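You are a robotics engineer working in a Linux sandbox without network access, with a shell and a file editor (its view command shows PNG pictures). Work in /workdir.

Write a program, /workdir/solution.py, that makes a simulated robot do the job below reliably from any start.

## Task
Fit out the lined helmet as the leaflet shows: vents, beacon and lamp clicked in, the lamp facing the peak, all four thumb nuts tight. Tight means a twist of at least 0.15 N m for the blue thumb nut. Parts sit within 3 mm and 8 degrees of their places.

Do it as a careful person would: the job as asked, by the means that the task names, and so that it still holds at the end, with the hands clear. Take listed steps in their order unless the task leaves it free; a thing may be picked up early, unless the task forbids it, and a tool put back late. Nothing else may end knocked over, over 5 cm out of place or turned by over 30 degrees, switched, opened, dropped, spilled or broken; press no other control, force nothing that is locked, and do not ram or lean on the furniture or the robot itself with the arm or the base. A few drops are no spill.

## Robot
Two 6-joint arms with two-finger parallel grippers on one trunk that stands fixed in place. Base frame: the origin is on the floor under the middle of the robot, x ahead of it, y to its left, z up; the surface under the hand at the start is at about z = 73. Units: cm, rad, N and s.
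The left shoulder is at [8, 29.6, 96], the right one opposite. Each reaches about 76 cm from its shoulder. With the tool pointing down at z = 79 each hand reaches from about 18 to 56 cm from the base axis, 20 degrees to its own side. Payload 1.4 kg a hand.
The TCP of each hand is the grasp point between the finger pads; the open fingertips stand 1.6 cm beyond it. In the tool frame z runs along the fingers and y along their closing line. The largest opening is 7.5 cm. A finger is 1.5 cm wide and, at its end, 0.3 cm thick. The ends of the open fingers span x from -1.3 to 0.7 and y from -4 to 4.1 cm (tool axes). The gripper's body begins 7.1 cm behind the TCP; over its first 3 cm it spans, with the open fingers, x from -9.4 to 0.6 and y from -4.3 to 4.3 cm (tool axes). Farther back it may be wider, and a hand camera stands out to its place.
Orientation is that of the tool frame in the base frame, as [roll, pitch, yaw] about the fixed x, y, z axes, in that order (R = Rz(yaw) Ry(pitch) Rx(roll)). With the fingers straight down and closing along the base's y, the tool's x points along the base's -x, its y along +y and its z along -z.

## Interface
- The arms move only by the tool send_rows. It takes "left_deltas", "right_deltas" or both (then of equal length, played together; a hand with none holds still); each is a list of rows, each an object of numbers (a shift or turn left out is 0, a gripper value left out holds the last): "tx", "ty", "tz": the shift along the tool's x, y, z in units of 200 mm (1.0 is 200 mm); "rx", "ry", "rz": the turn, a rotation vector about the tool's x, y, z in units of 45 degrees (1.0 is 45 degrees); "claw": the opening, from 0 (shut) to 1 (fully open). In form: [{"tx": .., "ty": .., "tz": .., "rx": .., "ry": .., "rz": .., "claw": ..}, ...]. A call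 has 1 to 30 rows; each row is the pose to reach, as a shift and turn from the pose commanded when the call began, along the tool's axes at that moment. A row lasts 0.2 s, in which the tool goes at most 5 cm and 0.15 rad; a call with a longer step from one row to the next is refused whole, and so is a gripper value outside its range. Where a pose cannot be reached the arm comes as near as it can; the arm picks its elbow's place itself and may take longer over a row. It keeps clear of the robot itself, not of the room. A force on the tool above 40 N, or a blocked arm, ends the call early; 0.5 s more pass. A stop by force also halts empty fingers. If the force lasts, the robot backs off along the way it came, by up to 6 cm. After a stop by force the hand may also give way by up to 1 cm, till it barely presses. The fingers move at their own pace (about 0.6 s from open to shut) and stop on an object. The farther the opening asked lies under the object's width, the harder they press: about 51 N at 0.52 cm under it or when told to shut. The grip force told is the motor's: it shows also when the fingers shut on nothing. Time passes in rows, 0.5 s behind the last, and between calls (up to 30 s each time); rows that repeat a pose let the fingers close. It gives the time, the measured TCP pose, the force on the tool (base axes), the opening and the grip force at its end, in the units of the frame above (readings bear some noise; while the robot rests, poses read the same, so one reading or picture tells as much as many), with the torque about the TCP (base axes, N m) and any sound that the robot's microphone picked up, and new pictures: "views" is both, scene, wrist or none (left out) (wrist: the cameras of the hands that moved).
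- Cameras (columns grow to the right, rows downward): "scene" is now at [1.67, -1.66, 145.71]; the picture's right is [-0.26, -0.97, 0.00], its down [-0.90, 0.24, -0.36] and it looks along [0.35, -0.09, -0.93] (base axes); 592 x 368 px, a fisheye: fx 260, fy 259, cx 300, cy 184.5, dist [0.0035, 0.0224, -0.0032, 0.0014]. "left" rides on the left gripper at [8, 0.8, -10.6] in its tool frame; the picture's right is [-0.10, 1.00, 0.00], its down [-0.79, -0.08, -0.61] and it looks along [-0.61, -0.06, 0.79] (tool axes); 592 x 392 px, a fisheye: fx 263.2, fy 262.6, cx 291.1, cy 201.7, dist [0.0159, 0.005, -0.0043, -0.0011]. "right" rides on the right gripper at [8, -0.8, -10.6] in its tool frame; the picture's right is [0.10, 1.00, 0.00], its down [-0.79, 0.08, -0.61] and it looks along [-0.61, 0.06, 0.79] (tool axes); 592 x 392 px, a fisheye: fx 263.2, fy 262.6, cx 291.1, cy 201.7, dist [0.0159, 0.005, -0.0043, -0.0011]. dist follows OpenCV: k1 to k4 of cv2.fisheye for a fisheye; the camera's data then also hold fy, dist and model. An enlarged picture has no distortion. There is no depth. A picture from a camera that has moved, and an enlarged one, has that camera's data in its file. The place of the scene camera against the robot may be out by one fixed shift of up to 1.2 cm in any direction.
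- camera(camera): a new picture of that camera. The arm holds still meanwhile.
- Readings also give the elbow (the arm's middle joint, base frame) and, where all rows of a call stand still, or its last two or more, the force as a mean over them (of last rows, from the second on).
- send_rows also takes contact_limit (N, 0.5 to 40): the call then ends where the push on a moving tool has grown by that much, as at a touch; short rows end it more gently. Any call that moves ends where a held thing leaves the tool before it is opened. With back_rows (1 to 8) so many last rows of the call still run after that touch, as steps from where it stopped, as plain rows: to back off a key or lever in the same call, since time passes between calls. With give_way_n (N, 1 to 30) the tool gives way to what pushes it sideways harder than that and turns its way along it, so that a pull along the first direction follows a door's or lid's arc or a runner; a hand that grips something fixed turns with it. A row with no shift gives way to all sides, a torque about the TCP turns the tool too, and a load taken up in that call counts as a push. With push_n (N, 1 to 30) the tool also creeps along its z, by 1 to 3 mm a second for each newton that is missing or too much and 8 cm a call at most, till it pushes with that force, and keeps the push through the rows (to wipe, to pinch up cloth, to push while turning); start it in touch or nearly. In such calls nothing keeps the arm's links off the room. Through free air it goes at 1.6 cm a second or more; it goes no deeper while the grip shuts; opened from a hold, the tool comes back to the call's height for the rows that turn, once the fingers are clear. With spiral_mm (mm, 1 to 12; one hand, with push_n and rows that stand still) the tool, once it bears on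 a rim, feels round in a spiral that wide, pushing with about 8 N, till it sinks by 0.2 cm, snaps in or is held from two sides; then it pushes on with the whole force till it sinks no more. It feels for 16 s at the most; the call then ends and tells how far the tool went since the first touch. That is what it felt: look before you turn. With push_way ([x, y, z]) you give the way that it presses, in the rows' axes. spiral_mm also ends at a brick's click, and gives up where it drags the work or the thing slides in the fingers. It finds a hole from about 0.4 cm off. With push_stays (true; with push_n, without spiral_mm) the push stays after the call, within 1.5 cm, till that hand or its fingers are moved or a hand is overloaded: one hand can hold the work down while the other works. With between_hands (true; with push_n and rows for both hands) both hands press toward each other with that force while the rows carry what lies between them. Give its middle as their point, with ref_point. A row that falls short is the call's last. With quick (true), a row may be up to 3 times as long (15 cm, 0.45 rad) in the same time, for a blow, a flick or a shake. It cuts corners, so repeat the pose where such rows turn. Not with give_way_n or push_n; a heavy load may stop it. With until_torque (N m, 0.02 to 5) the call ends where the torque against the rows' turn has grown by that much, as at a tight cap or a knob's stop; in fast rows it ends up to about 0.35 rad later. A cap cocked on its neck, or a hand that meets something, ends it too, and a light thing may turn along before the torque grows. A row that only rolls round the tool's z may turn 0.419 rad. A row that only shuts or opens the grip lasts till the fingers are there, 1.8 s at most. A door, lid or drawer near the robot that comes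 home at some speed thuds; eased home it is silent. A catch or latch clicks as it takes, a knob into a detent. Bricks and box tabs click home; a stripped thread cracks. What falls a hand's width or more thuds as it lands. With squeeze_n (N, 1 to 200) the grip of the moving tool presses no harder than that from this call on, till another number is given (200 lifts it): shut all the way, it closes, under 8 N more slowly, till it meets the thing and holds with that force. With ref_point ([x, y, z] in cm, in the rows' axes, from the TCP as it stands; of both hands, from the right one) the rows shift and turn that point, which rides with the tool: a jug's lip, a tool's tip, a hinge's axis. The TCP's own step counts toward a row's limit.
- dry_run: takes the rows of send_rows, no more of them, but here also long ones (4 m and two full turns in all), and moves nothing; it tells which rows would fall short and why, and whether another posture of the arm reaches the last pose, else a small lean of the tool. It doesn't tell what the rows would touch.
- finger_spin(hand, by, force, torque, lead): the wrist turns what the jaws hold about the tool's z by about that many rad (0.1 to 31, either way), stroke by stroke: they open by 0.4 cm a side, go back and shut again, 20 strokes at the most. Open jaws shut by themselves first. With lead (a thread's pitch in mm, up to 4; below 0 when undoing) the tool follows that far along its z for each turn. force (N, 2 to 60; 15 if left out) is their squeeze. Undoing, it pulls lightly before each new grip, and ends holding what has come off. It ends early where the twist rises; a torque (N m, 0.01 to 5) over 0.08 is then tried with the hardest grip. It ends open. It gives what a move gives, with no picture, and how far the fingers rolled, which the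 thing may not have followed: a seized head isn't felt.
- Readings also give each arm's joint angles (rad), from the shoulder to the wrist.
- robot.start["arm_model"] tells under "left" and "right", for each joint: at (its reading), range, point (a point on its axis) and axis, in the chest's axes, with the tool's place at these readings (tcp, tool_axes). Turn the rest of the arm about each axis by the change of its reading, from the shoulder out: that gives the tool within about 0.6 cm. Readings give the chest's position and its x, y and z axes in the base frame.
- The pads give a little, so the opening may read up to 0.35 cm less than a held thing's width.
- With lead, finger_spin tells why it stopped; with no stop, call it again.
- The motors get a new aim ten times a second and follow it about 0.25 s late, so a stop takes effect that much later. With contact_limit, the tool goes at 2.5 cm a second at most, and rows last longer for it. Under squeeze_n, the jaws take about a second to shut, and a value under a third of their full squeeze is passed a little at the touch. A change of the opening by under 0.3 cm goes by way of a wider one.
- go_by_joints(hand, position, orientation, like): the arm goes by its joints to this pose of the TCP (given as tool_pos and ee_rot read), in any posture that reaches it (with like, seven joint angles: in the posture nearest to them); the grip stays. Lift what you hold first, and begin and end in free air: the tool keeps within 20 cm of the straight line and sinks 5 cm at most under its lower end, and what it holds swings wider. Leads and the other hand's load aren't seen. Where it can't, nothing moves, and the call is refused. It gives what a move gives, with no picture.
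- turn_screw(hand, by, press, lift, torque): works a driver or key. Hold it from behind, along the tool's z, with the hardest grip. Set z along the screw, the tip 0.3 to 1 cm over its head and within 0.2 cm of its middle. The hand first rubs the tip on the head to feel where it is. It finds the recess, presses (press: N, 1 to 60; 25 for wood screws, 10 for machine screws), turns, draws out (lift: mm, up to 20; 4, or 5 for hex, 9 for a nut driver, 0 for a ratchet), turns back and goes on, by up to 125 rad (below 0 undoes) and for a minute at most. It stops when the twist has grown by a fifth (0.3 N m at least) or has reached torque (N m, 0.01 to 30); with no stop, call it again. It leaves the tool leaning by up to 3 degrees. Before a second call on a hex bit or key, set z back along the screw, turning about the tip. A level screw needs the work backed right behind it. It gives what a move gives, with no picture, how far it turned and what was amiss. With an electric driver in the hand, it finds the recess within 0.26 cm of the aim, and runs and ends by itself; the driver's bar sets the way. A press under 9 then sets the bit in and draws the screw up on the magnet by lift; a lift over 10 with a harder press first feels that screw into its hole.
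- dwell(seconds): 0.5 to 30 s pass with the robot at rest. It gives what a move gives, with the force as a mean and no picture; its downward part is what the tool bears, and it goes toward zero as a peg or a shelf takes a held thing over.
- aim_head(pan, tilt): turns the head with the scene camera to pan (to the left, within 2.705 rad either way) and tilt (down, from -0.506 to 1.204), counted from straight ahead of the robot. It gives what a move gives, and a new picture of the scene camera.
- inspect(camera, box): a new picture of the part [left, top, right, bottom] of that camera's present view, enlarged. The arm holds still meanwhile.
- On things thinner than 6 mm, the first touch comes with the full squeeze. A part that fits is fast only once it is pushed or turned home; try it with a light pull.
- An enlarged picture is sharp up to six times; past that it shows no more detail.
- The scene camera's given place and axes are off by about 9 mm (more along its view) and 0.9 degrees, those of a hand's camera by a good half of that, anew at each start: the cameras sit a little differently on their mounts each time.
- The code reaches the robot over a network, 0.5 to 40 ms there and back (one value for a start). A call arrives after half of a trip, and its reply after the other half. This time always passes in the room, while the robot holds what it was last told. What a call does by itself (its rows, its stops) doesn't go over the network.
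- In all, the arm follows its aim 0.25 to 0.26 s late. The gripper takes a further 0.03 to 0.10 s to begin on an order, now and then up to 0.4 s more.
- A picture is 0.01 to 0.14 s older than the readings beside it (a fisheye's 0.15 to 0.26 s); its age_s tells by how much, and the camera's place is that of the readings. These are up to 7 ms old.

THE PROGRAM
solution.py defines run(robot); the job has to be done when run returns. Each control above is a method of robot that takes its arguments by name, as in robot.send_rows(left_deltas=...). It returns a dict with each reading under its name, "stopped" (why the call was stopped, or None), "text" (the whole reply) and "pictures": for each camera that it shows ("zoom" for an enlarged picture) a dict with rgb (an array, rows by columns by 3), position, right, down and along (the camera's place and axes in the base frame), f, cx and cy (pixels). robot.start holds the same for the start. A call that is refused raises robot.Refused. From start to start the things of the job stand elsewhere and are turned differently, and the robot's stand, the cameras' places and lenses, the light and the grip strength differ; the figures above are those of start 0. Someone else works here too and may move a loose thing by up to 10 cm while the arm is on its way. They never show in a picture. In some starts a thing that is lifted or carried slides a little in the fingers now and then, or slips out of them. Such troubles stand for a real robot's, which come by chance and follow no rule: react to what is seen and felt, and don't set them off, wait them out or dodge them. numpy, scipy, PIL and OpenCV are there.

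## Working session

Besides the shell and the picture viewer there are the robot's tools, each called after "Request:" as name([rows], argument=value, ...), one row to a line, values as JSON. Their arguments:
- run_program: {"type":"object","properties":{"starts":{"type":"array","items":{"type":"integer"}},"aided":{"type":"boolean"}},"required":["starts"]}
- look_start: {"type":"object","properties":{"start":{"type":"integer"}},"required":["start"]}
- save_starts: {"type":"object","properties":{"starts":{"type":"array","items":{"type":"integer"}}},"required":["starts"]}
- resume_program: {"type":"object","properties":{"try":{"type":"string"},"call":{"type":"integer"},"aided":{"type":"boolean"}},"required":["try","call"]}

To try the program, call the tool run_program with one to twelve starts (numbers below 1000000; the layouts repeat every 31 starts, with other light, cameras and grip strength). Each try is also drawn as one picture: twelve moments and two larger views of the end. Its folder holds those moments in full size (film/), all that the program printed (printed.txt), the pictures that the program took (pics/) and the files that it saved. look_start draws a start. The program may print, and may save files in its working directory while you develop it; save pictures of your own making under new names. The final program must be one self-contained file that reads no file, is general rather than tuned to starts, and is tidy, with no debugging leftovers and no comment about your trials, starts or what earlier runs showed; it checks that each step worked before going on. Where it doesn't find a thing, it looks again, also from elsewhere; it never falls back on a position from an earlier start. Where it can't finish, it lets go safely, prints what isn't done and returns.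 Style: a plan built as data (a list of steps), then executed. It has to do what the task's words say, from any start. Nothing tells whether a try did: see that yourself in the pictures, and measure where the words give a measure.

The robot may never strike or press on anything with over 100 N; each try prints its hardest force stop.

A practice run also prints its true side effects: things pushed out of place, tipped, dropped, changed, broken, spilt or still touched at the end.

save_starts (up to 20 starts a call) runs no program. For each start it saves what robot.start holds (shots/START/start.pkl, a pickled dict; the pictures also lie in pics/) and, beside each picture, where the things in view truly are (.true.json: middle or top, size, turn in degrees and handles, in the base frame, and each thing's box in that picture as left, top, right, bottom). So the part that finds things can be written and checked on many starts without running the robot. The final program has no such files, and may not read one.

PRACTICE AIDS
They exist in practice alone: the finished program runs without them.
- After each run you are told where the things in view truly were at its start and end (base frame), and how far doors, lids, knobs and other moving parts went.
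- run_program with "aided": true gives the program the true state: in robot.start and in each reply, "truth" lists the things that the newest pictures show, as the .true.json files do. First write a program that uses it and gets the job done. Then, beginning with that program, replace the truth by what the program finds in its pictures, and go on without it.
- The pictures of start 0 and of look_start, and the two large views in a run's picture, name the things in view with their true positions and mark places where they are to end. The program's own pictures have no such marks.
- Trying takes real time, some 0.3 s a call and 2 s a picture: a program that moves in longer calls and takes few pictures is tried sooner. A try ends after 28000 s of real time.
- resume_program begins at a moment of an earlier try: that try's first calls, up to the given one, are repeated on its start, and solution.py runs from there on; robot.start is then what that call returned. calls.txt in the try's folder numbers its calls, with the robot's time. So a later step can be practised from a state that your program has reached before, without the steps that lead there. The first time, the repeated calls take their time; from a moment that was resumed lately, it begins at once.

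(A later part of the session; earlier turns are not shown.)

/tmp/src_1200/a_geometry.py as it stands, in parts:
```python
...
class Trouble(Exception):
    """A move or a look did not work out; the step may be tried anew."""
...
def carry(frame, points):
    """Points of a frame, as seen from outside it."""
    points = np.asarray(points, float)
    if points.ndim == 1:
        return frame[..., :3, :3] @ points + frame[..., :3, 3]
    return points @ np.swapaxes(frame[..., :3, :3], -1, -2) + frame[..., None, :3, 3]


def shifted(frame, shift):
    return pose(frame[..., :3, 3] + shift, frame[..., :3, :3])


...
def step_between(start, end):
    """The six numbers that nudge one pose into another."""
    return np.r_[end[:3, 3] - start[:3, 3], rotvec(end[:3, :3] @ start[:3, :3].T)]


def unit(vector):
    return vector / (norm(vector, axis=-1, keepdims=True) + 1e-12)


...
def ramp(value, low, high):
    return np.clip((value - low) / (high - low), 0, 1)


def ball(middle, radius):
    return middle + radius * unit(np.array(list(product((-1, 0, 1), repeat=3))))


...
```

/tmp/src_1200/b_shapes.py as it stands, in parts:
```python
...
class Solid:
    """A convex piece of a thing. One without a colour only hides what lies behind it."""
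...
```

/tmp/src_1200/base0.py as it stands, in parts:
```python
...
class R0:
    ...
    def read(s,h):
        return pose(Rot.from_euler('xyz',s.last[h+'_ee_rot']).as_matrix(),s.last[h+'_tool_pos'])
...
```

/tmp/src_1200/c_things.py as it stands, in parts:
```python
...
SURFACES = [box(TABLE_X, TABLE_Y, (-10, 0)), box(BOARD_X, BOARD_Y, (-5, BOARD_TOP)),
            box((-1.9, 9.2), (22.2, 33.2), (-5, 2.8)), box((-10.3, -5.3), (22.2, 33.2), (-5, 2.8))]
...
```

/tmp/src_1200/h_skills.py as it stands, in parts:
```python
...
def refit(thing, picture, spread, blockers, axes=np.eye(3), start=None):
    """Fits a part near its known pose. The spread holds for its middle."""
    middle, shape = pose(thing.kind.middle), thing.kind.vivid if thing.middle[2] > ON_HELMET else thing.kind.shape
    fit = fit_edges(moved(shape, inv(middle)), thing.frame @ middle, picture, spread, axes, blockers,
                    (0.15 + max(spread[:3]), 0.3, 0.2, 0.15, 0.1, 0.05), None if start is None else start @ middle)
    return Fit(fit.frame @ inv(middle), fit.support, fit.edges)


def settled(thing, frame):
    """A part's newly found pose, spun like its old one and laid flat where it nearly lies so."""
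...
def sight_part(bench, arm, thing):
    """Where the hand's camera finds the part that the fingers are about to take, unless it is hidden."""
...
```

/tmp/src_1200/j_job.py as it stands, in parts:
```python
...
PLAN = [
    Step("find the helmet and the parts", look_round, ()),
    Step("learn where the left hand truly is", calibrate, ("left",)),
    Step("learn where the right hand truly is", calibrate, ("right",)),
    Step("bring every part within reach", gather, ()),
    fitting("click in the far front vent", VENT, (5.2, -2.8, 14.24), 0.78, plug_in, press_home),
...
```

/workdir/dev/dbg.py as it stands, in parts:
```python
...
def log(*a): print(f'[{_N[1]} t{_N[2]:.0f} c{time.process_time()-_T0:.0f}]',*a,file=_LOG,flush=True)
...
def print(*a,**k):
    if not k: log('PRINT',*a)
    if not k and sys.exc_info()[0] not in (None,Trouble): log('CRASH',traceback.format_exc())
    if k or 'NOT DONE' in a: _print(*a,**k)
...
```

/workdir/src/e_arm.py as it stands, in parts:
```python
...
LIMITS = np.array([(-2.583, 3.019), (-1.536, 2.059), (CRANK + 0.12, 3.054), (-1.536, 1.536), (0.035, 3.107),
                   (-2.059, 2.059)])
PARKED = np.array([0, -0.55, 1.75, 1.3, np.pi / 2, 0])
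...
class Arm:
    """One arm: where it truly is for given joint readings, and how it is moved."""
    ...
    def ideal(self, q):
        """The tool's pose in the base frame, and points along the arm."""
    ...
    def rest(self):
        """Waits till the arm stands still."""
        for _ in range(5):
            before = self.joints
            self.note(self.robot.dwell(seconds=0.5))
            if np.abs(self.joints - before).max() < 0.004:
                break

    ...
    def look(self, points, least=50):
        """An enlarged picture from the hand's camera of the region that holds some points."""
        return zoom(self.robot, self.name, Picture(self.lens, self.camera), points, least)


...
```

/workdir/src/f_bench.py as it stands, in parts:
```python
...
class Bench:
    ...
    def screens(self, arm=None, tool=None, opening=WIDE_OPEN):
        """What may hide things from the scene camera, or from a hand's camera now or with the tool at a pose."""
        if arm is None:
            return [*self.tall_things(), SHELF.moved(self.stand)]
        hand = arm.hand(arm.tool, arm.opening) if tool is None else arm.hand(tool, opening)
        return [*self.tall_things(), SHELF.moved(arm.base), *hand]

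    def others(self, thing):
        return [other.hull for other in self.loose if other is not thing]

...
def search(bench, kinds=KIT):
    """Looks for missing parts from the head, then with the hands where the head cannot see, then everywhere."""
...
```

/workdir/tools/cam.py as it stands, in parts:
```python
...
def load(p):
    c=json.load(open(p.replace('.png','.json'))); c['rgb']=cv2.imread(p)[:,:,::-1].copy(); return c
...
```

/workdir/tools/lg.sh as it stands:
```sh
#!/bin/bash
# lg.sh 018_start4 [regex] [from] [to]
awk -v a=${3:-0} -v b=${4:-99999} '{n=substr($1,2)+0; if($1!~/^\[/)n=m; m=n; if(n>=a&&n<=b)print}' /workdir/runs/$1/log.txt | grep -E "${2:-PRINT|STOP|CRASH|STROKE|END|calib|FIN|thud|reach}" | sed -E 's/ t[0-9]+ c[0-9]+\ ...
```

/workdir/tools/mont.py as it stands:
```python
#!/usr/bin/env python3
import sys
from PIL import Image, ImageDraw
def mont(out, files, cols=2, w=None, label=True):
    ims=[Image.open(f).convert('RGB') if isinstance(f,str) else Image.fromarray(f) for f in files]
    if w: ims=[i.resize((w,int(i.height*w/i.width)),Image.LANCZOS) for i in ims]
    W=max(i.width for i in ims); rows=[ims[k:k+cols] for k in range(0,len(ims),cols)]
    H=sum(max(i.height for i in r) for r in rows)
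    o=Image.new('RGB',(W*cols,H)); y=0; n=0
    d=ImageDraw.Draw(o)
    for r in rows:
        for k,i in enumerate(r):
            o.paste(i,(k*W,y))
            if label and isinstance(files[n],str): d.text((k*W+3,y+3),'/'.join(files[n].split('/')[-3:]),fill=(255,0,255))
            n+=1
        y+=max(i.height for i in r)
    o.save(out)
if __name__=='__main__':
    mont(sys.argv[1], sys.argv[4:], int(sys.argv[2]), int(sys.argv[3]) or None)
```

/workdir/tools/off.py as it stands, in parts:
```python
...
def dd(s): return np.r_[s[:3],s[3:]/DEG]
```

```bash
cd /workdir && cat > /tmp/c.py <<'E'
import glob,re,numpy as np
np.set_printoptions(suppress=True,precision=2,linewidth=200)
R=[]
for f in sorted(glob.glob('runs/02[56]_*/log.txt')):
    L=open(f).read().split('\n'); cur=[]; kind=None
    for i,l in enumerate(L):
        m=re.search(r'\] PLAN (\w+)',l)
        if m: kind=m[1]
        if ' refit' in l: cur.append((l,i))
        elif 'squeeze' in l:
            nxt=[x for x in L[i:i+12] if ' refit' in x][1:2]
            ld=[float(v) for v in re.search(r'refit \[(.*?)\]',nxt[0])[1].split()] if nxt else [np.nan]*6
            if cur:
                x=cur[-1][0]; v=[float(v) for v in re.search(r'refit \[(.*?)\]',x)[1].split()]
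                R.append((f[5:-8],kind,int(l[1:].split()[0]),v[2],float(re.search(r'sup ([\d.]+)',x)[1]),int(re.search(r' n(\d+)',x)[1]),ld[0],ld[2],len(cur)))
            cur=[]
        elif 'inch' not in l: cur=[]
for k in ('vent','beacon','thumb','lamp','rail','peak'):
    A=np.array([r[3:] for r in R if r[1]==k])
    for lo,hi in ((0,.7),(.7,.85),(.85,1.1)):
        a=A[(A[:,1]>=lo)&(A[:,1]<hi)]
        if len(a): print(k,lo,len(a),'dz',np.percentile(a[:,0],[0,10,50,90,100]),'load x',np.nanpercentile(a[:,3],[0,50,100]),'z',np.nanpercentile(a[:,4],[0,50,100]))
for r in R:
    if abs(r[3])>.27: print(r)
E
python3 /tmp/c.py
```

```text
vent 0 7 dz [-0.17 -0.15  0.    0.09  0.19] load x [-0.21 -0.03  0.06] z [-0.18 -0.15  0.09]
vent 0.7 8 dz [-0.3  -0.24 -0.01  0.06  0.07] load x [-0.63 -0.11  0.33] z [-0.46 -0.08  0.07]
vent 0.85 104 dz [-0.35 -0.08  0.    0.08  0.14] load x [-0.32  0.01  0.36] z [-0.46 -0.09  0.2 ]
beacon 0 7 dz [-0.28 -0.18  0.02  0.38  0.76] load x [-0.18 -0.1   0.04] z [-0.16 -0.1   0.15]
beacon 0.7 16 dz [-0.16 -0.11 -0.07  0.02  0.04] load x [-0.25 -0.01  0.21] z [-0.27 -0.04  0.25]
beacon 0.85 11 dz [-0.23 -0.21 -0.11 -0.01  0.01] load x [-0.2  -0.02  0.15] z [-0.25 -0.12  0.11]
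thumb 0 10 dz [-0.26 -0.25  0.    0.02  0.07] load x [-0.22  0.    0.16] z [-0.23 -0.07  0.13]
thumb 0.7 50 dz [-0.15 -0.08 -0.01  0.03  0.1 ] load x [-0.22 -0.02  0.16] z [-0.16  0.02  0.2 ]
thumb 0.85 31 dz [-0.1  -0.05  0.01  0.09  0.34] load x [-0.12 -0.04  0.2 ] z [-0.26  0.04  0.24]
lamp 0 5 dz [-0.01 -0.01  0.    0.07  0.1 ] load x [-0.21 -0.02  0.08] z [-0.2  -0.09  0.08]
lamp 0.7 28 dz [-0.08 -0.02  0.03  0.11  0.16] load x [-0.17 -0.04  0.12] z [-0.26  0.01  0.22]
lamp 0.85 4 dz [-0.04 -0.02  0.02  0.06  0.07] load x [-0.23 -0.13 -0.07] z [-0.18 -0.17  0.01]
rail 0.7 24 dz [-0.09 -0.02  0.01  0.09  0.21] load x [-0.29  0.04  0.25] z [-0.21 -0.05  0.06]
rail 0.85 22 dz [-0.03  0.    0.05  0.1   0.16] load x [-0.11  0.03  0.37] z [-0.22 -0.03  0.15]
peak 0.7 41 dz [-0.1  -0.04  0.01  0.09  0.14] load x [-0.19  0.    0.21] z [-0.4  -0.13  0.28]
('025_start156', 'beacon', 330, -0.28, 0.58, 112, -0.15, -0.1, 6)
('025_start169', 'vent', 440, -0.35, 0.97, 75, -0.08, -0.11, 4)
('026_start20', 'thumb', 964, 0.34, 0.87, 140, 0.12, 0.22, 4)
('026_start200', 'vent', 668, -0.3, 0.75, 78, -0.16, -0.37, 4)
('026_start200', 'beacon', 738, 0.76, 0.56, 140, -0.1, 0.15, 7)
```

```bash
cd /workdir && python3 - <<'E'
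import sys; sys.path.insert(0,'tools'); from ed import sub
sub('c',('Solid(None, self.points), self.points[::7]','Solid(colour, self.points), self.points[::7]'))
sub('h',(('def sight_part','def take_hold'),'''def sight_part(bench, arm, thing):
    """Where the hand's camera finds the part that the fingers are about to take, unless it is hidden.

    A picture tells little about how far off the part is, so that may change only slightly.
    """
    blockers, spread = bench.screens(arm) + bench.others(thing) + SURFACES[1:], np.array([0.3, 0.3, 0.1])
    for doubt, enough in ((1, 0.6), (3, 0.4)):
        picture = arm.look(ball(thing.middle, thing.kind.radius + 0.5))
        fit = refit(thing, picture, np.r_[spread * (1, 1, doubt), doubt * np.array([0.005, 0.005, 0.015])], blockers)
        if fit.edges >= 20 and fit.support > enough:
            frame, ray = settled(thing, fit.frame), unit(thing.middle - picture.eye)
            farther = (carry(frame, thing.kind.middle) - thing.middle) @ (ray / spread ** 2) / norm(ray / spread) ** 2
            return shifted(frame, ray * (np.clip(farther, -0.2, 0.2) * ramp(fit.support, 0.6, 0.9) - farther))
        if fit.edges < 35:
            return thing.frame
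        arm.rest()
    raise Trouble(f"the {thing.kind.name} is not where it was")


'''))
E
W=140 tools/lg.sh 026_start200 '.' 738 830 | grep -v still | head -90
```

```text
[738] grip [0] {'squeeze': 12} 2.71
[739] grip [0] {} 2.64
[742] refit [-0. 0. 0. 0. 0. 0.] sup .56 n132 o206
[742] refit [-.1 -0. .15 -.04 2.56 -.05] sup .69 n134 o207
[742] refit [-.12 -.01 .18 .05 3.28 .03] sup .69 n134 o208
[742] refit [-.7 -0. .96 .59 -6.63 -2.61] sup .66 n106 o209
[742] refit [.46 -.07 .34 5.78 57.13 -2.45] sup .42 n123 o210
[742] refit [-.1 -.01 .16 .16 3.73 .58] sup .69 n134 o211
[746] refit [-0. 0. -0. 0. 0. 0.] sup .81 n75 o212
[746] refit [0. 0. .01 -.15 .58 -.09] sup .80 n75 o213
[748] helmet [.08 -.29 .1 -.18 .1 -.18] sup .93 n605 o214
[748] offset [.02 -.28 -1.26] F [3.3 -1.2 .1]
[749] inch [.08 -.3 0.] got [.14 -.31 -.12]
[750] helmet [.13 .08 .14 -.21 .03 .04] sup .93 n599 o215
[750] offset [.01 .11 -1.11] F [14.2 -3.2 1.9]
[751] inch [.05 .1 0.] got [-.12 -.1 .01]
[752] helmet [-.13 -.1 .18 -.19 .09 -.02] sup .93 n596 o216
[752] offset [0. .11 -1.07] F [9.3 -1.1 -.3]
[753] inch [.04 .1 0.] got [.11 .23 .09]
[754] helmet [.06 .09 .11 -.15 .06 .01] sup .93 n606 o217
[754] offset [-.05 -.02 -1.23] F [.4 -1. -1.2]
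[755] inch [-.09 .04 -.8] got [-.04 -.23 -.21]
[756] helmet [-.01 -.08 .07 -.19 .15 -.07] sup .93 n599 o218
[756] offset [-0. .13 -1.06] F [6.2 -1. 2.9]
[758] helmet [-.04 .07 .02 -.16 .12 .04] sup .94 n602 o219
[758] offset [-0. .12 -.98] F [13.8 -3.4 1.5]
[761] helmet [.14 .23 .14 -.28 .04 .14] sup .92 n605 o220
[761] offset [.02 .11 -.99] F [9.7 -3.3 1.8]
[764] helmet [.11 -.03 .08 -.14 .07 .06] sup .93 n594 o221
[764] offset [-0. .1 -.98] F [5. -.3 1.9]
[768] refit [0. 0. 0. 0. -0. 0.] sup .78 n75 o222
[768] refit [.01 0. .02 .03 1.28 -.01] sup .79 n75 o223
[770] helmet [-.21 -.26 .14 -.19 .17 -.29] sup .93 n606 o224
[770] offset [-.19 -.22 -1.14] F [8. -2.3 1.5]
[771] inch [-.15 -.24 0.] got [-.2 -.38 -.01]
[772] helmet [-.03 -.04 .09 -.21 .17 .04] sup .93 n596 o225
[772] offset [-.02 .12 -1.19] F [-5.2 2. .9]
[773] inch [.03 .1 0.] got [-.16 .2 -.04]
[774] helmet [-.02 .07 .01 -.17 .22 .21] sup .93 n605 o226
[774] offset [.09 -0. -1.22] F [9.9 -3.3 -.4]
[775] inch [.14 -.02 0.] got [.61 -.14 .82]
[776] helmet [.1 .02 .09 -.19 .17 .02] sup .94 n598 o227
[776] offset [-.42 .16 -1.96] F [-5.4 1. -.4]
[777] inch [-.3 .1 0.] got [-.36 .11 -.03]
[778] helmet [0. 0. -.03 -.15 .19 -.04] sup .94 n598 o228
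[778] offset [-.05 .05 -2.05] F [7.7 -1.8 .3]
[779] inch [-.17 .07 -1.62] got [-.04 -.06 -1.01]
[780] helmet [.01 .01 -.02 -.15 .14 .08] sup .94 n604 o229
[780] offset [-.02 .12 -1.03] F [0. 0. 2.4]
[782] helmet [.21 .21 .14 -.42 .21 .14] sup .87 n605 o230
[782] offset [-0. .11 -.97] F [13.6 -3.2 1.4]
[785] helmet [-0. 0. .06 -.15 .14 .11] sup .94 n590 o231
[785] offset [-.02 .08 -.97] F [7.3 -2.2 2.7]
[788] helmet [.09 -.02 .15 -.44 .23 -.02] sup .85 n588 o232
[788] offset [-.02 .06 -.9] F [11. -2.1 3.5]
[792] refit [0. 0. 0. 0. -0. 0.] sup .78 n75 o233
[792] refit [.01 .01 .02 -.1 1.51 -.08] sup .79 n75 o234
[794] helmet [-.48 .84 -.15 -0. -.02 -.09] sup .16 n619 o235
[794] PRINT click in the beacon: the helmet is not made out from the hand
[800] grip [3.1] {} 3.04
[801] TEXT ['heard: thud']
[801] grip [4.6] {} 4.65
[808] helmet [-.43 .13 -0. 0. .02 -.03] sup .96 n484 o236
[812] locate beacon [53.28 21.9 1.49] tilt 88 yaw -99 sup .86 n38 o237
[812] PLAN none beacon [53.36 21.91 1.43] tilt 88 yaw -99
[812] SHOVE? beacon [53.36 21.91 1.43] tilt 88 yaw -99 [('l', False), ('r', False)] cost inf
[812] SHOVE? beacon [53.36 21.91 1.43] tilt 88 yaw -99 [('l', True)] cost inf
[812] SHOVE? beacon [53.36 21.91 1.43] tilt 88 yaw -99 [('l', True)] cost inf
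[812] SHOVE? beacon [53.36 21.91 1.43] tilt 88 yaw -99 [('r', True)] cost inf
[812] SHOVE? beacon [53.36 21.91 1.43] tilt 88 yaw -99 [('r', True)] cost inf
[812] SHOVE? beacon [53.36 21.91 1.43] tilt 88 yaw -99 [('l', False), ('r', False)] cost inf
[812] PRINT click in the beacon: no hand can take the beacon
[815] helmet [-0. -0. -0. 0. .02 .01] sup .96 n484 o238
[818] PLAN none beacon [53.36 21.91 1.43] tilt 88 yaw -99
[818] SHOVE? beacon [53.36 21.91 1.43] tilt 88 yaw -99 [('l', False), ('r', False)] cost inf
[818] SHOVE? beacon [53.36 21.91 1.43] tilt 88 yaw -99 [('l', True)] cost inf
[818] SHOVE? beacon [53.36 21.91 1.43] tilt 88 yaw -99 [('l', True)] cost inf
[818] SHOVE? beacon [53.36 21.91 1.43] tilt 88 yaw -99 [('r', True)] cost inf
[818] SHOVE? beacon [53.36 21.91 1.43] tilt 88 yaw -99 [('r', True)] cost inf
[818] SHOVE? beacon [53.36 21.91 1.43] tilt 88 yaw -99 [('l', False), ('r', False)] cost inf
[818] PRINT click in the beacon: no hand can take the beacon
[821] helmet [-0. 0. -0. 0. .02 -0.] sup .96 n484 o239
[824] PLAN none beacon [53.36 21.91 1.43] tilt 88 yaw -99
[824] SHOVE? beacon [53.36 21.91 1.43] tilt 88 yaw -99 [('l', False), ('r', False)] cost inf
[824] SHOVE? beacon [53.36 21.91 1.43] tilt 88 yaw -99 [('l', True)] cost inf
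[824] SHOVE? beacon [53.36 21.91 1.43] tilt 88 yaw -99 [('l', True)] cost inf
[824] SHOVE? beacon [53.36 21.91 1.43] tilt 88 yaw -99 [('r', True)] cost inf
[824] SHOVE? beacon [53.36 21.91 1.43] tilt 88 yaw -99 [('r', True)] cost inf
[824] SHOVE? beacon [53.36 21.91 1.43] tilt 88 yaw -99 [('l', False), ('r', False)] cost inf
[824] PRINT click in the beacon: no hand can take the beacon
```

```bash
cd /workdir && cat > /tmp/c.py <<'E'
import glob,pickle,numpy as np
np.set_printoptions(suppress=True,precision=1,linewidth=200)
R=[]
for f in sorted(glob.glob('runs/026_*/calls.pkl')):
    C=pickle.load(open(f,'rb'))
    for i,c in enumerate(C):
        if c[1]=='dwell' and i+1<len(C) and C[i+1][1]!='dwell':
            for k,n in enumerate(('left','right')):
                q=np.delete(c[2][n+'_joint angles'],2)
                if abs(q[1]+.55)>.06: R.append(np.r_[q,(c[3][k]-q)*1e3])
R=np.array(R)
for lo in np.r_[np.arange(.5,1.3,.1),1.3,1.6,2,2.4,2.8]:
    a=R[(R[:,2]>=lo)&(R[:,2]<lo+.1)]
    if len(a): print(round(lo,1),len(a),'med',np.median(a[:,6:],0),'p10',np.percentile(a[:,6:],10,axis=0)[1:4],'p90',np.percentile(a[:,6:],90,axis=0)[1:4])
C=pickle.load(open('runs/026_start200/calls.pkl','rb'))
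np.set_printoptions(suppress=True,precision=3,linewidth=200)
for i in range(1308,1324):
    c=C[i]
    if c[1]=='inspect': continue
    q=np.delete(c[2]['right_joint angles'],2); print(c[0],c[1],round(c[2]['t'],1),q[1:4],C[i+1][3][1][1:4],c[2]['right_tool_pos'],c[2]['right_ft_force'])
E
python3 /tmp/c.py;  W=140 tools/lg.sh 026_start200 '.' 1305 1324 | grep -v still
```

```text
0.5 4 med [ 0.6  1.7 -0.6  0.9  3.9  0.1] p10 [ -6.4 -11.3  -4.6] p90 [12.8  4.7  6.3]
0.6 10 med [ 0.9  3.4 -1.9  3.2 -0.3 -0.2] p10 [ -8.3 -27.2 -12.2] p90 [17.  10.5 16.1]
0.7 31 med [ 0.9  6.5 -5.6  2.4 -2.2 -0.2] p10 [-17.4 -20.  -13. ] p90 [13.9 15.1 13. ]
0.8 87 med [ 0.5  6.3 -6.   3.3 -0.2  0.2] p10 [-11.2 -19.3  -8.1] p90 [14.8 15.9 12.9]
0.9 98 med [ 0.7  3.8 -4.3  1.1 -0.2 -0.3] p10 [ -8.  -17.4 -13.1] p90 [10.7  8.4 10.2]
1.0 111 med [ 0.7  2.2 -2.5  0.8 -0.3 -0.3] p10 [-10.9 -14.1 -13.6] p90 [9.6 9.2 8. ]
1.1 124 med [ 0.7  2.3 -6.5  2.9 -0.2  0. ] p10 [ -8.8 -16.1  -6.7] p90 [10.1  5.3 10.3]
1.2 90 med [ 1.2  3.5 -4.6 -0.3 -0.   1.4] p10 [-12.7 -12.2  -7.8] p90 [10.7  5.3  7.6]
1.3 86 med [ 0.6  2.3 -6.6  3.3 -1.1 -0.6] p10 [ -9.6 -13.1  -6. ] p90 [9.5 3.5 8.7]
1.6 63 med [ 1.6  1.3 -3.3  0.9  0.   0.9] p10 [-9.2 -9.  -6.1] p90 [9.1 5.2 7.4]
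2.0 87 med [ 0.8 -1.6  1.6  1.   0.6  1.1] p10 [-10.1  -5.6  -9.1] p90 [6.8 9.5 8.1]
2.4 49 med [ 1.  -3.3  1.4 -0.7  0.6 -0.2] p10 [-8.6 -7.  -7.6] p90 [5.  7.2 8.8]
2.8 1 med [ 1.1 -2.9  1.  -2.7 -4.5 -3.5] p10 [-2.9  1.  -2.7] p90 [-2.9  1.  -2.7]
1310 send_rows 2015.3 [1.117 0.803 0.819] [1.092 0.851 0.794] [61.64, -38.36, 81.06] [-14.2, 2.6, 0.0]
1311 dwell 2016.4 [1.117 0.803 0.819] [1.092 0.851 0.794] [61.64, -38.4, 81.08] [-3.8, 0.3, 0.0]
1313 send_rows 2018.5 [1.182 0.777 0.792] [1.158 0.829 0.759] [61.88, -38.79, 78.5] [-4.0, 1.4, 0.4]
1315 send_rows 2020.2 [1.237 0.74  0.777] [1.207 0.8   0.738] [62.22, -38.75, 76.58] [-4.2, 0.9, 0.0]
1317 send_rows 2021.6 [1.236 0.747 0.796] [1.209 0.8   0.787] [61.61, -38.41, 76.4] [-3.5, 1.7, 1.0]
1319 send_rows 2023.0 [1.236 0.745 0.801] [1.207 0.8   0.769] [61.59, -38.31, 76.47] [3.3, -1.3, 1.1]
1321 send_rows 2024.9 [1.223 0.752 0.794] [1.207 0.8   0.769] [61.76, -38.38, 76.88] [1.0, -1.6, 1.2]
1322 send_rows 2026.1 [1.216 0.749 0.803] [1.207 0.8   0.769] [61.77, -38.46, 77.39] [4.5, -1.5, 2.6]
1323 send_rows 2028.5 [1.141 0.75  0.883] [1.112 0.783 0.869] [61.01, -38.82, 80.98] [4.0, -1.3, -0.2]
1324 dwell 2029.5 [1.141 0.75  0.885] [1.112 0.783 0.869] [61.0, -38.82, 80.97] [3.9, -0.2, -0.6]
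[1309] helmet [.01 .03 -.05 -.02 -.02 .1] sup .93 n617 o318
[1309] refit [.01 -.01 .01 .79 -1.98 .18] sup .77 n94 o319
[1309] measure nut [.03 -4.19 15.72] tilt 2 tw 44
[1309] END tw 
[1309] STEP lay the peak on its studs
[1309] PLAN peak [4.96 -28.14 2.72] tilt 1 yaw -90 right w4.9 cost 6.2 pitch 25->25 seat peak [0. -12.7 14.47] tilt 0 yaw -90
[1312] locate peak [5. -28.43 2.64] tilt 1 yaw -90 sup .82 n178 o320
[1312] learn right [4.96 -28.14 2.72] err [.05 -.29 -.08] after [.05 -.26 -.07] rms .077
[1314] refit [.04 -0. -.03 -.31 -.09 .01] sup .81 n188 o321
[1316] refit [.14 .13 .02 -.19 -.25 -.02] sup .79 n178 o322
[1317] inch [.09 .21 .51] got [-.6 .43 -.26]
[1318] refit [-.03 .23 -.02 -.2 -.14 .29] sup .80 n175 o323
[1319] inch [.67 .03 .73] got [-.04 .17 .04]
[1320] refit [-0. .04 0. -.21 -.07 .15] sup .81 n177 o324
[1321] grip [0] {'squeeze': 12} 5.38
[1322] grip [0] {} 5.12
```

```bash
cd /workdir && cat > /tmp/c.py <<'E'
exec(open('/workdir/tools/off.py').read())
for run in ('026_start200','026_start16','026_start197','025_start169'):
  C=pickle.load(open(f'runs/{run}/calls.pkl','rb')); print(run,[c[0] for c in C if c[1]=='go_by_joints'])
  for k,n in enumerate(('left','right')):
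    a=Arm(Fake,n); R=[]
    for i,c in enumerate(C[:-1]):
        if c[1]=='dwell' and C[i+1][1]!='dwell':
            q=np.delete(c[2][n+'_joint angles'],2)
            if abs(q[1]+.55)>.06: R.append(np.r_[c[0],dd(step_between(a.ideal(c[3][k])[0],a.ideal(q)[0]))])
    R=np.array(R)
    for s in np.array_split(R,5): print(n,int(s[0,0]),int(s[-1,0]),np.median(s[:,1:],0))
E
python3 /tmp/c.py
```

```text
026_start200 [1, 3]
left 33 162 [ 0.01  0.05 -0.22  0.17  0.23  0.11]
left 166 220 [-0.29  0.24 -0.64  0.45  1.28  0.05]
left 222 391 [-0.02  0.13  0.1   0.14  0.04  0.05]
left 401 605 [-0.05  0.1   0.13  0.05  0.22  0.11]
left 608 806 [ 0.08  0.05  0.1   0.12  0.04 -0.12]
right 77 319 [-0.01 -0.02  0.02 -0.   -0.    0.  ]
right 330 557 [-0.08  0.1   0.13  0.    0.09 -0.02]
right 577 896 [-0.07 -0.06 -0.21  0.06  0.15 -0.01]
right 900 1372 [ 0.12 -0.1  -0.05  0.13  0.   -0.06]
right 1386 1512 [ 0.12 -0.21 -0.21 -0.    0.18  0.01]
026_start16 [1, 3]
left 32 57 [ 0.   -0.03  0.08 -0.01  0.1  -0.31]
left 60 229 [-0.03  0.02  0.07  0.03 -0.11 -0.15]
left 232 334 [ 0.05 -0.01  0.04 -0.08  0.1   0.  ]
left 337 1052 [ 0.06  0.06  0.13 -0.17 -0.07  0.01]
left 1079 1132 [ 0.12  0.01 -0.04  0.07  0.26 -0.07]
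right 75 105 [ 0.05  0.01  0.02 -0.01  0.09  0.13]
right 109 298 [ 0.03 -0.06 -0.13 -0.09  0.02  0.  ]
right 317 664 [-0.02  0.05 -0.26  0.13  0.14  0.01]
right 667 850 [-0.04  0.01  0.13  0.15 -0.28 -0.  ]
right 853 1076 [-0.1   0.02 -0.2  -0.07  0.2  -0.07]
026_start197 [1, 3, 404]
left 32 57 [ 0.04 -0.01  0.08  0.09 -0.03 -0.19]
left 60 148 [ 0.04  0.08  0.08  0.11  0.11 -0.06]
left 164 224 [-0.    0.01 -0.    0.07  0.05  0.  ]
left 227 359 [-0.01 -0.09 -0.09  0.16  0.03  0.18]
left 362 1236 [ 0.04  0.07  0.18 -0.04 -0.21  0.06]
right 75 237 [-0.02 -0.06  0.08 -0.05 -0.08 -0.02]
right 246 412 [-0.04 -0.02 -0.1  -0.19  0.18 -0.11]
right 421 647 [ 0.02 -0.08  0.17  0.16 -0.04 -0.02]
right 650 838 [ 0.01  0.09  0.09  0.07  0.11 -0.01]
right 847 1187 [-0.04  0.11 -0.07 -0.05  0.21  0.01]
025_start169 [1, 3, 354]
left 33 142 [ 0.03  0.08  0.15 -0.08 -0.04  0.14]
left 145 182 [-0.24  0.26 -0.46  0.46  0.98  0.24]
left 184 222 [-0.29  0.22 -0.46  0.3   1.17  0.08]
left 225 309 [-0.04  0.1  -0.34  0.1   0.52  0.07]
left 316 521 [ 0.1  -0.02  0.31 -0.06  0.1   0.02]
right 74 247 [ 0.   -0.01 -0.01 -0.    0.2   0.05]
right 258 468 [-0.02 -0.08  0.06  0.07  0.16 -0.06]
right 487 802 [-0.03 -0.    0.01  0.04  0.25  0.  ]
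right 805 1076 [ 0.09  0.08  0.31  0.02 -0.21  0.  ]
right 1257 1518 [ 0.01 -0.02  0.03 -0.07  0.18 -0.02]
```

```bash
cd /workdir && cat > /tmp/c.py <<'E'
exec(open('/workdir/tools/off.py').read())
for run in ('026_start200','026_start16','026_start197','025_start169'):
  C=pickle.load(open(f'runs/{run}/calls.pkl','rb')); print(run,[c[0] for c in C if c[1]=='go_by_joints'])
  for k,n in enumerate(('left','right')):
    a=Arm(Fake,n); o=[]
    for i,c in enumerate(C[:-1]):
        if np.allclose(c[3][k],PARKED) and (i==len(C)-2 or not np.allclose(C[min(i+2,len(C)-1)][3][k],PARKED)) and np.allclose(C[i+1][3][k],PARKED):
            q=np.delete(c[2][n+'_joint angles'],2)
            o.append(f'{c[0]} {dd(step_between(a.ideal(PARKED)[0],a.ideal(q)[0]))[:3]}')
    print(n,*o)
C=pickle.load(open(f'runs/026_start200/calls.pkl','rb')); a=Arm(Fake,'right')
for i,c in enumerate(C[:-1]):
    q=np.delete(c[2]['right_joint angles'],2) if c[1]=='dwell' else None
    if c[1]=='dwell' and C[i+1][1]!='dwell' and q[2]<1.05 : print(c[0],q[:4],((c[3][1]-q)*1e3).round()[:4],dd(step_between(a.ideal(c[3][1])[0],a.ideal(q)[0]))[:3],a.ideal(q)[0][:3,3]-c[2]['right_tool_pos'],c[4][1]) if i%2 else 0
E
python3 /tmp/c.py
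```

```text
026_start200 [1, 3]Traceback (most recent call last):
  File "/tmp/c.py", line 8, in <module>
    q=np.delete(c[2][n+'_joint angles'],2)
                ~~~~^^^^^^^^^^^^^^^^^^^
KeyError: 'left_joint angles'
```

```bash
cd /workdir && cat > /tmp/c.py <<'E'
exec(open('/workdir/tools/off.py').read())
def load(run):
    C=pickle.load(open(f'runs/{run}/calls.pkl','rb'))
    return [(c[0],c[1],c[2],d[3],c[4]) for c,d in zip(C,C[1:]) if 'left_width' in c[2]]
for run in ('026_start200','026_start16','026_start197','025_start169'):
  C=load(run); print(run)
  for k,n in enumerate(('left','right')):
    a=Arm(Fake,n); o=[]
    for i,c in enumerate(C):
        if np.allclose(c[3][k],PARKED) and (i==len(C)-1 or not np.allclose(C[i+1][3][k],PARKED)):
            q=np.delete(c[2][n+'_joint angles'],2)
            o.append(f'{c[0]} {dd(step_between(a.ideal(PARKED)[0],a.ideal(q)[0]))[:3]}')
    print(n,*o)
C=load('026_start200'); a=Arm(Fake,'right')
for i,c in enumerate(C[:-1]):
    q=np.delete(c[2]['right_joint angles'],2)
    if c[1]=='dwell' and C[i+1][1]!='dwell' and q[2]<1.05 : print(c[0],q[:4],((c[3][1]-q)*1e3).round()[:4],dd(step_between(a.ideal(c[3][1])[0],a.ideal(q)[0]))[:3],a.ideal(q)[0][:3,3]-c[2]['right_tool_pos'],c[4][1]) if i%3==0 else 0
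E
python3 /tmp/c.py
```

```text
026_start200
left 6 [ 0.05  0.04 -0.02] 129 [ 0.01 -0.1   0.04] 283 [0.21 0.03 0.22] 321 [ 0.1  -0.03  0.12] 332 [0.15 0.02 0.05] 346 [ 0.14 -0.13 -0.15] 357 [ 0.19 -0.01  0.3 ] 373 [-0.   -0.07  0.23] 386 [ 0.29  0.15 -0.3 ] 398 [-0.11  0.05  0.02] 441 [0.3  0.3  0.05] 454 [ 0.09 -0.05 -0.18] 466 [ 0.07  0.   -0.12] 503 [ 0.15 -0.12  0.07] 520 [ 0.05  0.03 -0.42] 534 [0.17 0.05 0.15] 578 [ 0.07 -0.12  0.07] 653 [ 0.1  -0.    0.02] 718 [ 0.22 -0.04  0.04] 1518 [ 0.14 -0.08  0.01]
right 67 [-0.13  0.01 -0.16] 106 [ 0.21 -0.1  -0.25] 235 [-0.02  0.08 -0.25] 306 [ 0.26 -0.01  0.12] 328 [ 0.12 -0.06  0.09] 340 [-0.02 -0.03 -0.24] 366 [0.13 0.05 0.15] 382 [0.15 0.06 0.23] 393 [0.04 0.07 0.19] 429 [-0.04 -0.18 -0.08] 450 [0.1  0.07 0.02] 461 [ 0.13 -0.13 -0.1 ] 470 [ 0.15  0.07 -0.02] 487 [0.07 0.01 0.06] 516 [ 0.24 -0.1   0.05] 530 [ 0.24  0.01 -0.29] 538 [ 0.06 -0.04  0.01] 616 [ 0.01 -0.    0.04] 682 [0.16 0.07 0.02] 826 [0.07 0.05 0.06] 1343 [ 0.45 -0.21  0.03] 1365 [ 0.4  -0.36 -0.03] 1387 [ 0.35 -0.23 -0.06] 1409 [ 0.39 -0.28  0.01] 1466 [ 0.28 -0.22 -0.02] 1518 [ 0.25 -0.13 -0.09]
026_start16
left 6 [-0.05  0.21 -0.05] 143 [ 0.09 -0.01 -0.03] 218 [0.12 0.04 0.09] 319 [0.21 0.08 0.07] 1031 [ 0.15  0.09 -0.09] 1077 [ 0.18 -0.04 -0.06] 1139 [ 0.12 -0.12  0.11]
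right 66 [-0.05  0.04 -0.04] 107 [ 0.08 -0.13 -0.23] 180 [ 0.13  0.1  -0.01] 284 [-0.02 -0.02 -0.09] 480 [0.06 0.03 0.  ] 1053 [ 0.03  0.09 -0.02] 1139 [-0.04  0.1  -0.17]
026_start197
left 6 [-0.01  0.19 -0.03] 108 [0.17 0.03 0.24] 271 [ 0.08  0.04 -0.09] 344 [ 0.15  0.02 -0.09] 478 [-0.02  0.01  0.07] 1189 [ 0.02 -0.02  0.1 ] 1243 [ 0.03 -0.17  0.32]
right 65 [-0.05 -0.14 -0.05] 235 [-0.02 -0.1  -0.1 ] 296 [ 0.09  0.08 -0.03] 384 [0.2  0.03 0.29] 405 [ 0.1  -0.03  0.02] 617 [ 0.09 -0.2  -0.17] 1243 [0.29 0.15 0.09]
025_start169
left 6 [-0.05 -0.1  -0.05] 127 [ 0.01  0.05 -0.02] 282 [ 0.13 -0.09 -0.01] 355 [ 0.1  -0.    0.12] 427 [ 0.17 -0.    0.15] 488 [ 0.13 -0.04  0.13] 1525 [0.12 0.01 0.1 ]
right 65 [ 0.02  0.08 -0.07] 105 [ 0.11 -0.07 -0.27] 245 [ 0.04  0.02 -0.  ] 317 [ 0.15 -0.08  0.05] 381 [ 0.13  0.07 -0.01] 454 [ 0.1  -0.01  0.16] 522 [ 0.15 -0.06  0.05] 1525 [0.13 0.11 0.15]
282 [0.28 0.93 0.84 0.76] [ -0.   9. -19.  11.] [-0.11 -0.03 -0.05] [-0.04  0.03 -0.01] None
342 [-0.17  1.04  1.05  0.42] [ -4.  -2.  14. -14.] [0.09 0.2  0.2 ] [0.04 0.04 0.01] None
484 [-0.04  1.13  0.99  1.18] [  1.  10. -22.  12.] [-0.22 -0.   -0.05] [ 0.03 -0.02 -0.01] None
577 [0.35 1.02 0.68 0.8 ] [ 1.  4. -8.  4.] [-0.03 -0.06  0.  ] [ 0.01 -0.01  0.03] None
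917 [0.35 0.99 0.62 1.06] [ -4.  17. -27.  16.] [-0.12  0.07  0.12] [0.01 0.05 0.03] None
1106 [0.41 0.86 0.86 0.83] [  2.   7. -19.  14.] [ 0.   -0.11 -0.14] [ 0.01 -0.02 -0.04] None
1150 [0.23 0.9  0.76 1.1 ] [ 1. -7. 15. -5.] [ 0.16 -0.05  0.07] [ 0.01  0.01 -0.  ] None
1324 [-0.18  1.14  0.75  0.89] [  3. -29.  33. -16.] [ 0.03 -0.27 -0.63] [-0.01 -0.05  0.05] peak
1465 [0.05 1.18 0.41 1.45] [  2. -33.  52. -27.] [ 0.17 -0.1  -0.32] [ 0.02 -0.04  0.01] None
1474 [0.39 0.76 0.96 0.89] [ 7.  5. -7. -2.] [-0.09 -0.31 -0.01] [0.01 0.03 0.04] None
1512 [0.39 0.87 0.75 1.02] [ 5. -2.  7. -0.] [ 0.18 -0.16  0.13] [ 0.04 -0.03  0.05] None
```

```bash
cd /workdir && cat > /tmp/c.py <<'E'
exec(open('/workdir/tools/off.py').read())
def load(run):
    C=pickle.load(open(f'runs/{run}/calls.pkl','rb'))
    return [(c[0],c[1],c[2],d[3],c[4]) for c,d in zip(C,C[1:]) if 'left_width' in c[2]]
np.set_printoptions(precision=1)
for run in sorted(glob.glob('runs/02[56]_*')):
  run=run[5:]; C=load(run); o=[]
  for k,n in enumerate(('left','right')):
    a=Arm(Fake,n); q=np.delete(C[-1][2][n+'_joint angles'],2)
    o.append(dd(step_between(a.ideal(PARKED)[0],a.ideal(q)[0])))
    A=np.array([c[3][k] for c in C]); o.append(f'minelb {A[:,2].min():.2f} lim {np.minimum(A-LIMITS[:,0],LIMITS[:,1]-A).min():.3f}')
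  print(run,*o)
np.set_printoptions(precision=2)
C=load('026_start200'); a=Arm(Fake,'right'); R=[]
for c in C:
    q=np.delete(c[2]['right_joint angles'],2)
    if c[0]>820: R.append(np.r_[c[0],dd(step_between(a.ideal(c[3][1])[0],a.ideal(q)[0]))[:3]@a.ideal(q)[0][:3,:3],c[3][1][2]])
for s in np.array_split(np.array(R),24): print(int(s[0,0]),np.median(s[:,1:4],0),s[:,4].min().round(2))
E
python3 /tmp/c.py
```

```text
025_start155 [ 0.3 -0.   0.1 -0.4 -0.3 -0. ] minelb 0.64 lim 0.049 [ 0.1 -0.1  0.1 -0.   0.  -0.2] minelb 0.69 lim 0.153
025_start156 [ 0.1 -0.   0.   0.3 -0.   0. ] minelb 0.82 lim 0.039 [-0.  -0.4 -0.   0.  -0.1  0.1] minelb 0.54 lim 0.049
025_start157 [ 0.   0.   0.   0.1  0.2 -0.1] minelb 0.65 lim 0.042 [-0.  -0.2  0.   0.  -0.6 -0.4] minelb 0.62 lim 0.047
025_start158 [-0.2 -0.   0.   0.1  0.2  0. ] minelb 0.80 lim 0.047 [ 0.2  0.  -0.1  0.3 -0.  -0. ] minelb 0.58 lim 0.011
025_start160 [ 0.2  0.3 -0.   0.  -0.2 -0.5] minelb 0.66 lim 0.028 [-0.  -0.1  0.  -0.   0.1  0.1] minelb 0.81 lim 0.025
025_start162 [ 0.1 -0.1  0.  -0.  -0.  -0.6] minelb 0.55 lim 0.021 [ 0.2  0.1 -0.1 -0.2  0.1 -0.1] minelb 0.64 lim 0.047
025_start164 [ 0.1  0.1  0.4  0.2 -0.1  0.1] minelb 0.75 lim 0.061 [ 0.2 -0.1  0.2 -0.2  0.2 -0.1] minelb 0.63 lim 0.021
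025_start165 [ 0.2 -0.2  0.1 -0.2 -0.3 -0.5] minelb 0.70 lim 0.035 [-0.  -0.1 -0.  -0.2  0.1 -0. ] minelb 0.95 lim 0.033
025_start167 [ 0.1 -0.2 -0.1 -0.3  0.1  0.1] minelb 0.92 lim 0.047 [ 0.2 -0.   0.1  0.1 -0.  -0.3] minelb 0.75 lim 0.040
025_start168 [ 0.2 -0.   0.   0.3  0.5 -0.2] minelb 1.00 lim 0.045 [-0.  -0.  -0.1  0.1 -0.1  0.1] minelb 0.79 lim 0.111
025_start169 [ 0.1  0.   0.1 -0.1 -0.1  0.1] minelb 0.57 lim 0.026 [0.1 0.1 0.1 0.3 0.2 0. ] minelb 0.49 lim 0.037
025_start170 [ 0.1 -0.1  0.1 -0.   0.3 -0.3] minelb 0.90 lim 0.037 [ 0.  -0.   0.1  0.1 -0.1 -0.1] minelb 0.95 lim 0.021
026_start16 [ 0.1 -0.1  0.1 -0.1  0.2  0. ] minelb 0.64 lim 0.039 [-0.   0.1 -0.2  0.2  0.1  0.4] minelb 0.71 lim 0.045
026_start17 [ 0.2  0.  -0.   0.3 -0.2 -0.3] minelb 0.79 lim 0.019 [ 0.1 -0.   0.2 -0.  -0.  -0.1] minelb 0.74 lim 0.035
026_start18 [ 0.1 -0.   0.   0.  -0.   0.1] minelb 0.51 lim 0.045 [ 0.3  0.1 -0.2 -0.1  0.1 -0.5] minelb 1.05 lim 0.033
026_start19 [ 0.1  0.2  0.1 -0.3 -0.2 -0. ] minelb 0.78 lim 0.051 [ 0.1 -0.1  0.2 -0.   0.1 -0.3] minelb 0.81 lim 0.011
026_start190 [ 0.  -0.1 -0.   0.  -0.3 -0.2] minelb 0.78 lim 0.039 [ 0.1  0.1 -0.   0.1 -0.  -0. ] minelb 0.80 lim 0.040
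026_start192 [ 0.2 -0.2  0.   0.  -0.3 -0.7] minelb 0.80 lim 0.023 [ 0.1 -0.1  0.2 -0.3 -0.3  0.2] minelb 0.91 lim 0.012
026_start194 [ 0.2 -0.   0.1  0.1 -0.2 -0.1] minelb 0.96 lim 0.045 [-0.   0.   0.  -0.2 -0.1  0. ] minelb 0.98 lim 0.054
026_start197 [ 0.  -0.2  0.3 -0.3  0.1  0. ] minelb 0.56 lim 0.066 [ 0.3  0.2  0.1 -0.1 -0.  -0.3] minelb 0.63 lim 0.035
026_start198 [-0.   0.   0.2 -0.1  0.1 -0.1] minelb 0.92 lim 0.049 [ 0.1  0.2 -0.  -0.1 -0.4  0.4] minelb 0.67 lim 0.047
026_start199 [ 0.3  0.  -0.  -0.1 -0.   0.2] minelb 0.71 lim 0.049 [ 0.1  0.  -0.   0.1 -0.1  0.2] minelb 0.82 lim 0.163
026_start20 [ 0.  -0.1  0.   0.2 -0.1 -0.1] minelb 0.79 lim 0.047 [ 0.   0.1  0.3 -0.4 -0.1 -0.4] minelb 0.71 lim 0.040
026_start200 [ 0.1 -0.1  0.   0.   0.3  0.1] minelb 0.45 lim 0.021 [ 0.2 -0.1 -0.1  0.2 -0.2  0.1] minelb 0.46 lim 0.037
825 [ 0.12 -0.04 -0.03] 0.95
854 [-0.18 -0.02 -0.09] 0.63
891 [-0.01 -0.07 -0.12] 0.59
924 [-0.09  0.08 -0.09] 0.69
948 [-0.07  0.05 -0.13] 0.69
973 [-0.14  0.03 -0.16] 0.69
997 [-0.18  0.06 -0.22] 0.68
1022 [-0.14 -0.03 -0.16] 0.68
1047 [-0.07 -0.04 -0.15] 0.69
1071 [-0.11 -0.07 -0.1 ] 0.69
1096 [-0.04 -0.07 -0.02] 0.69
1131 [-0.07 -0.14 -0.02] 0.77
1163 [-0.11  0.   -0.13] 0.85
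1186 [-0.07 -0.1  -0.13] 0.85
1210 [-0.1  -0.08 -0.09] 0.86
1234 [-0.11 -0.08 -0.05] 0.86
1258 [-0.06 -0.1  -0.09] 0.86
1282 [ 0.06 -0.08 -0.  ] 0.87
1306 [-0.11 -0.3   0.06] 0.78
1337 [-0.11 -0.21  0.21] 0.74
1376 [-0.12 -0.29  0.12] 0.88
1413 [ 0.11 -0.16  0.12] 1.18
1445 [-0.28 -0.21  0.11] 0.46
1481 [ 0.06 -0.23  0.17] 0.76
```

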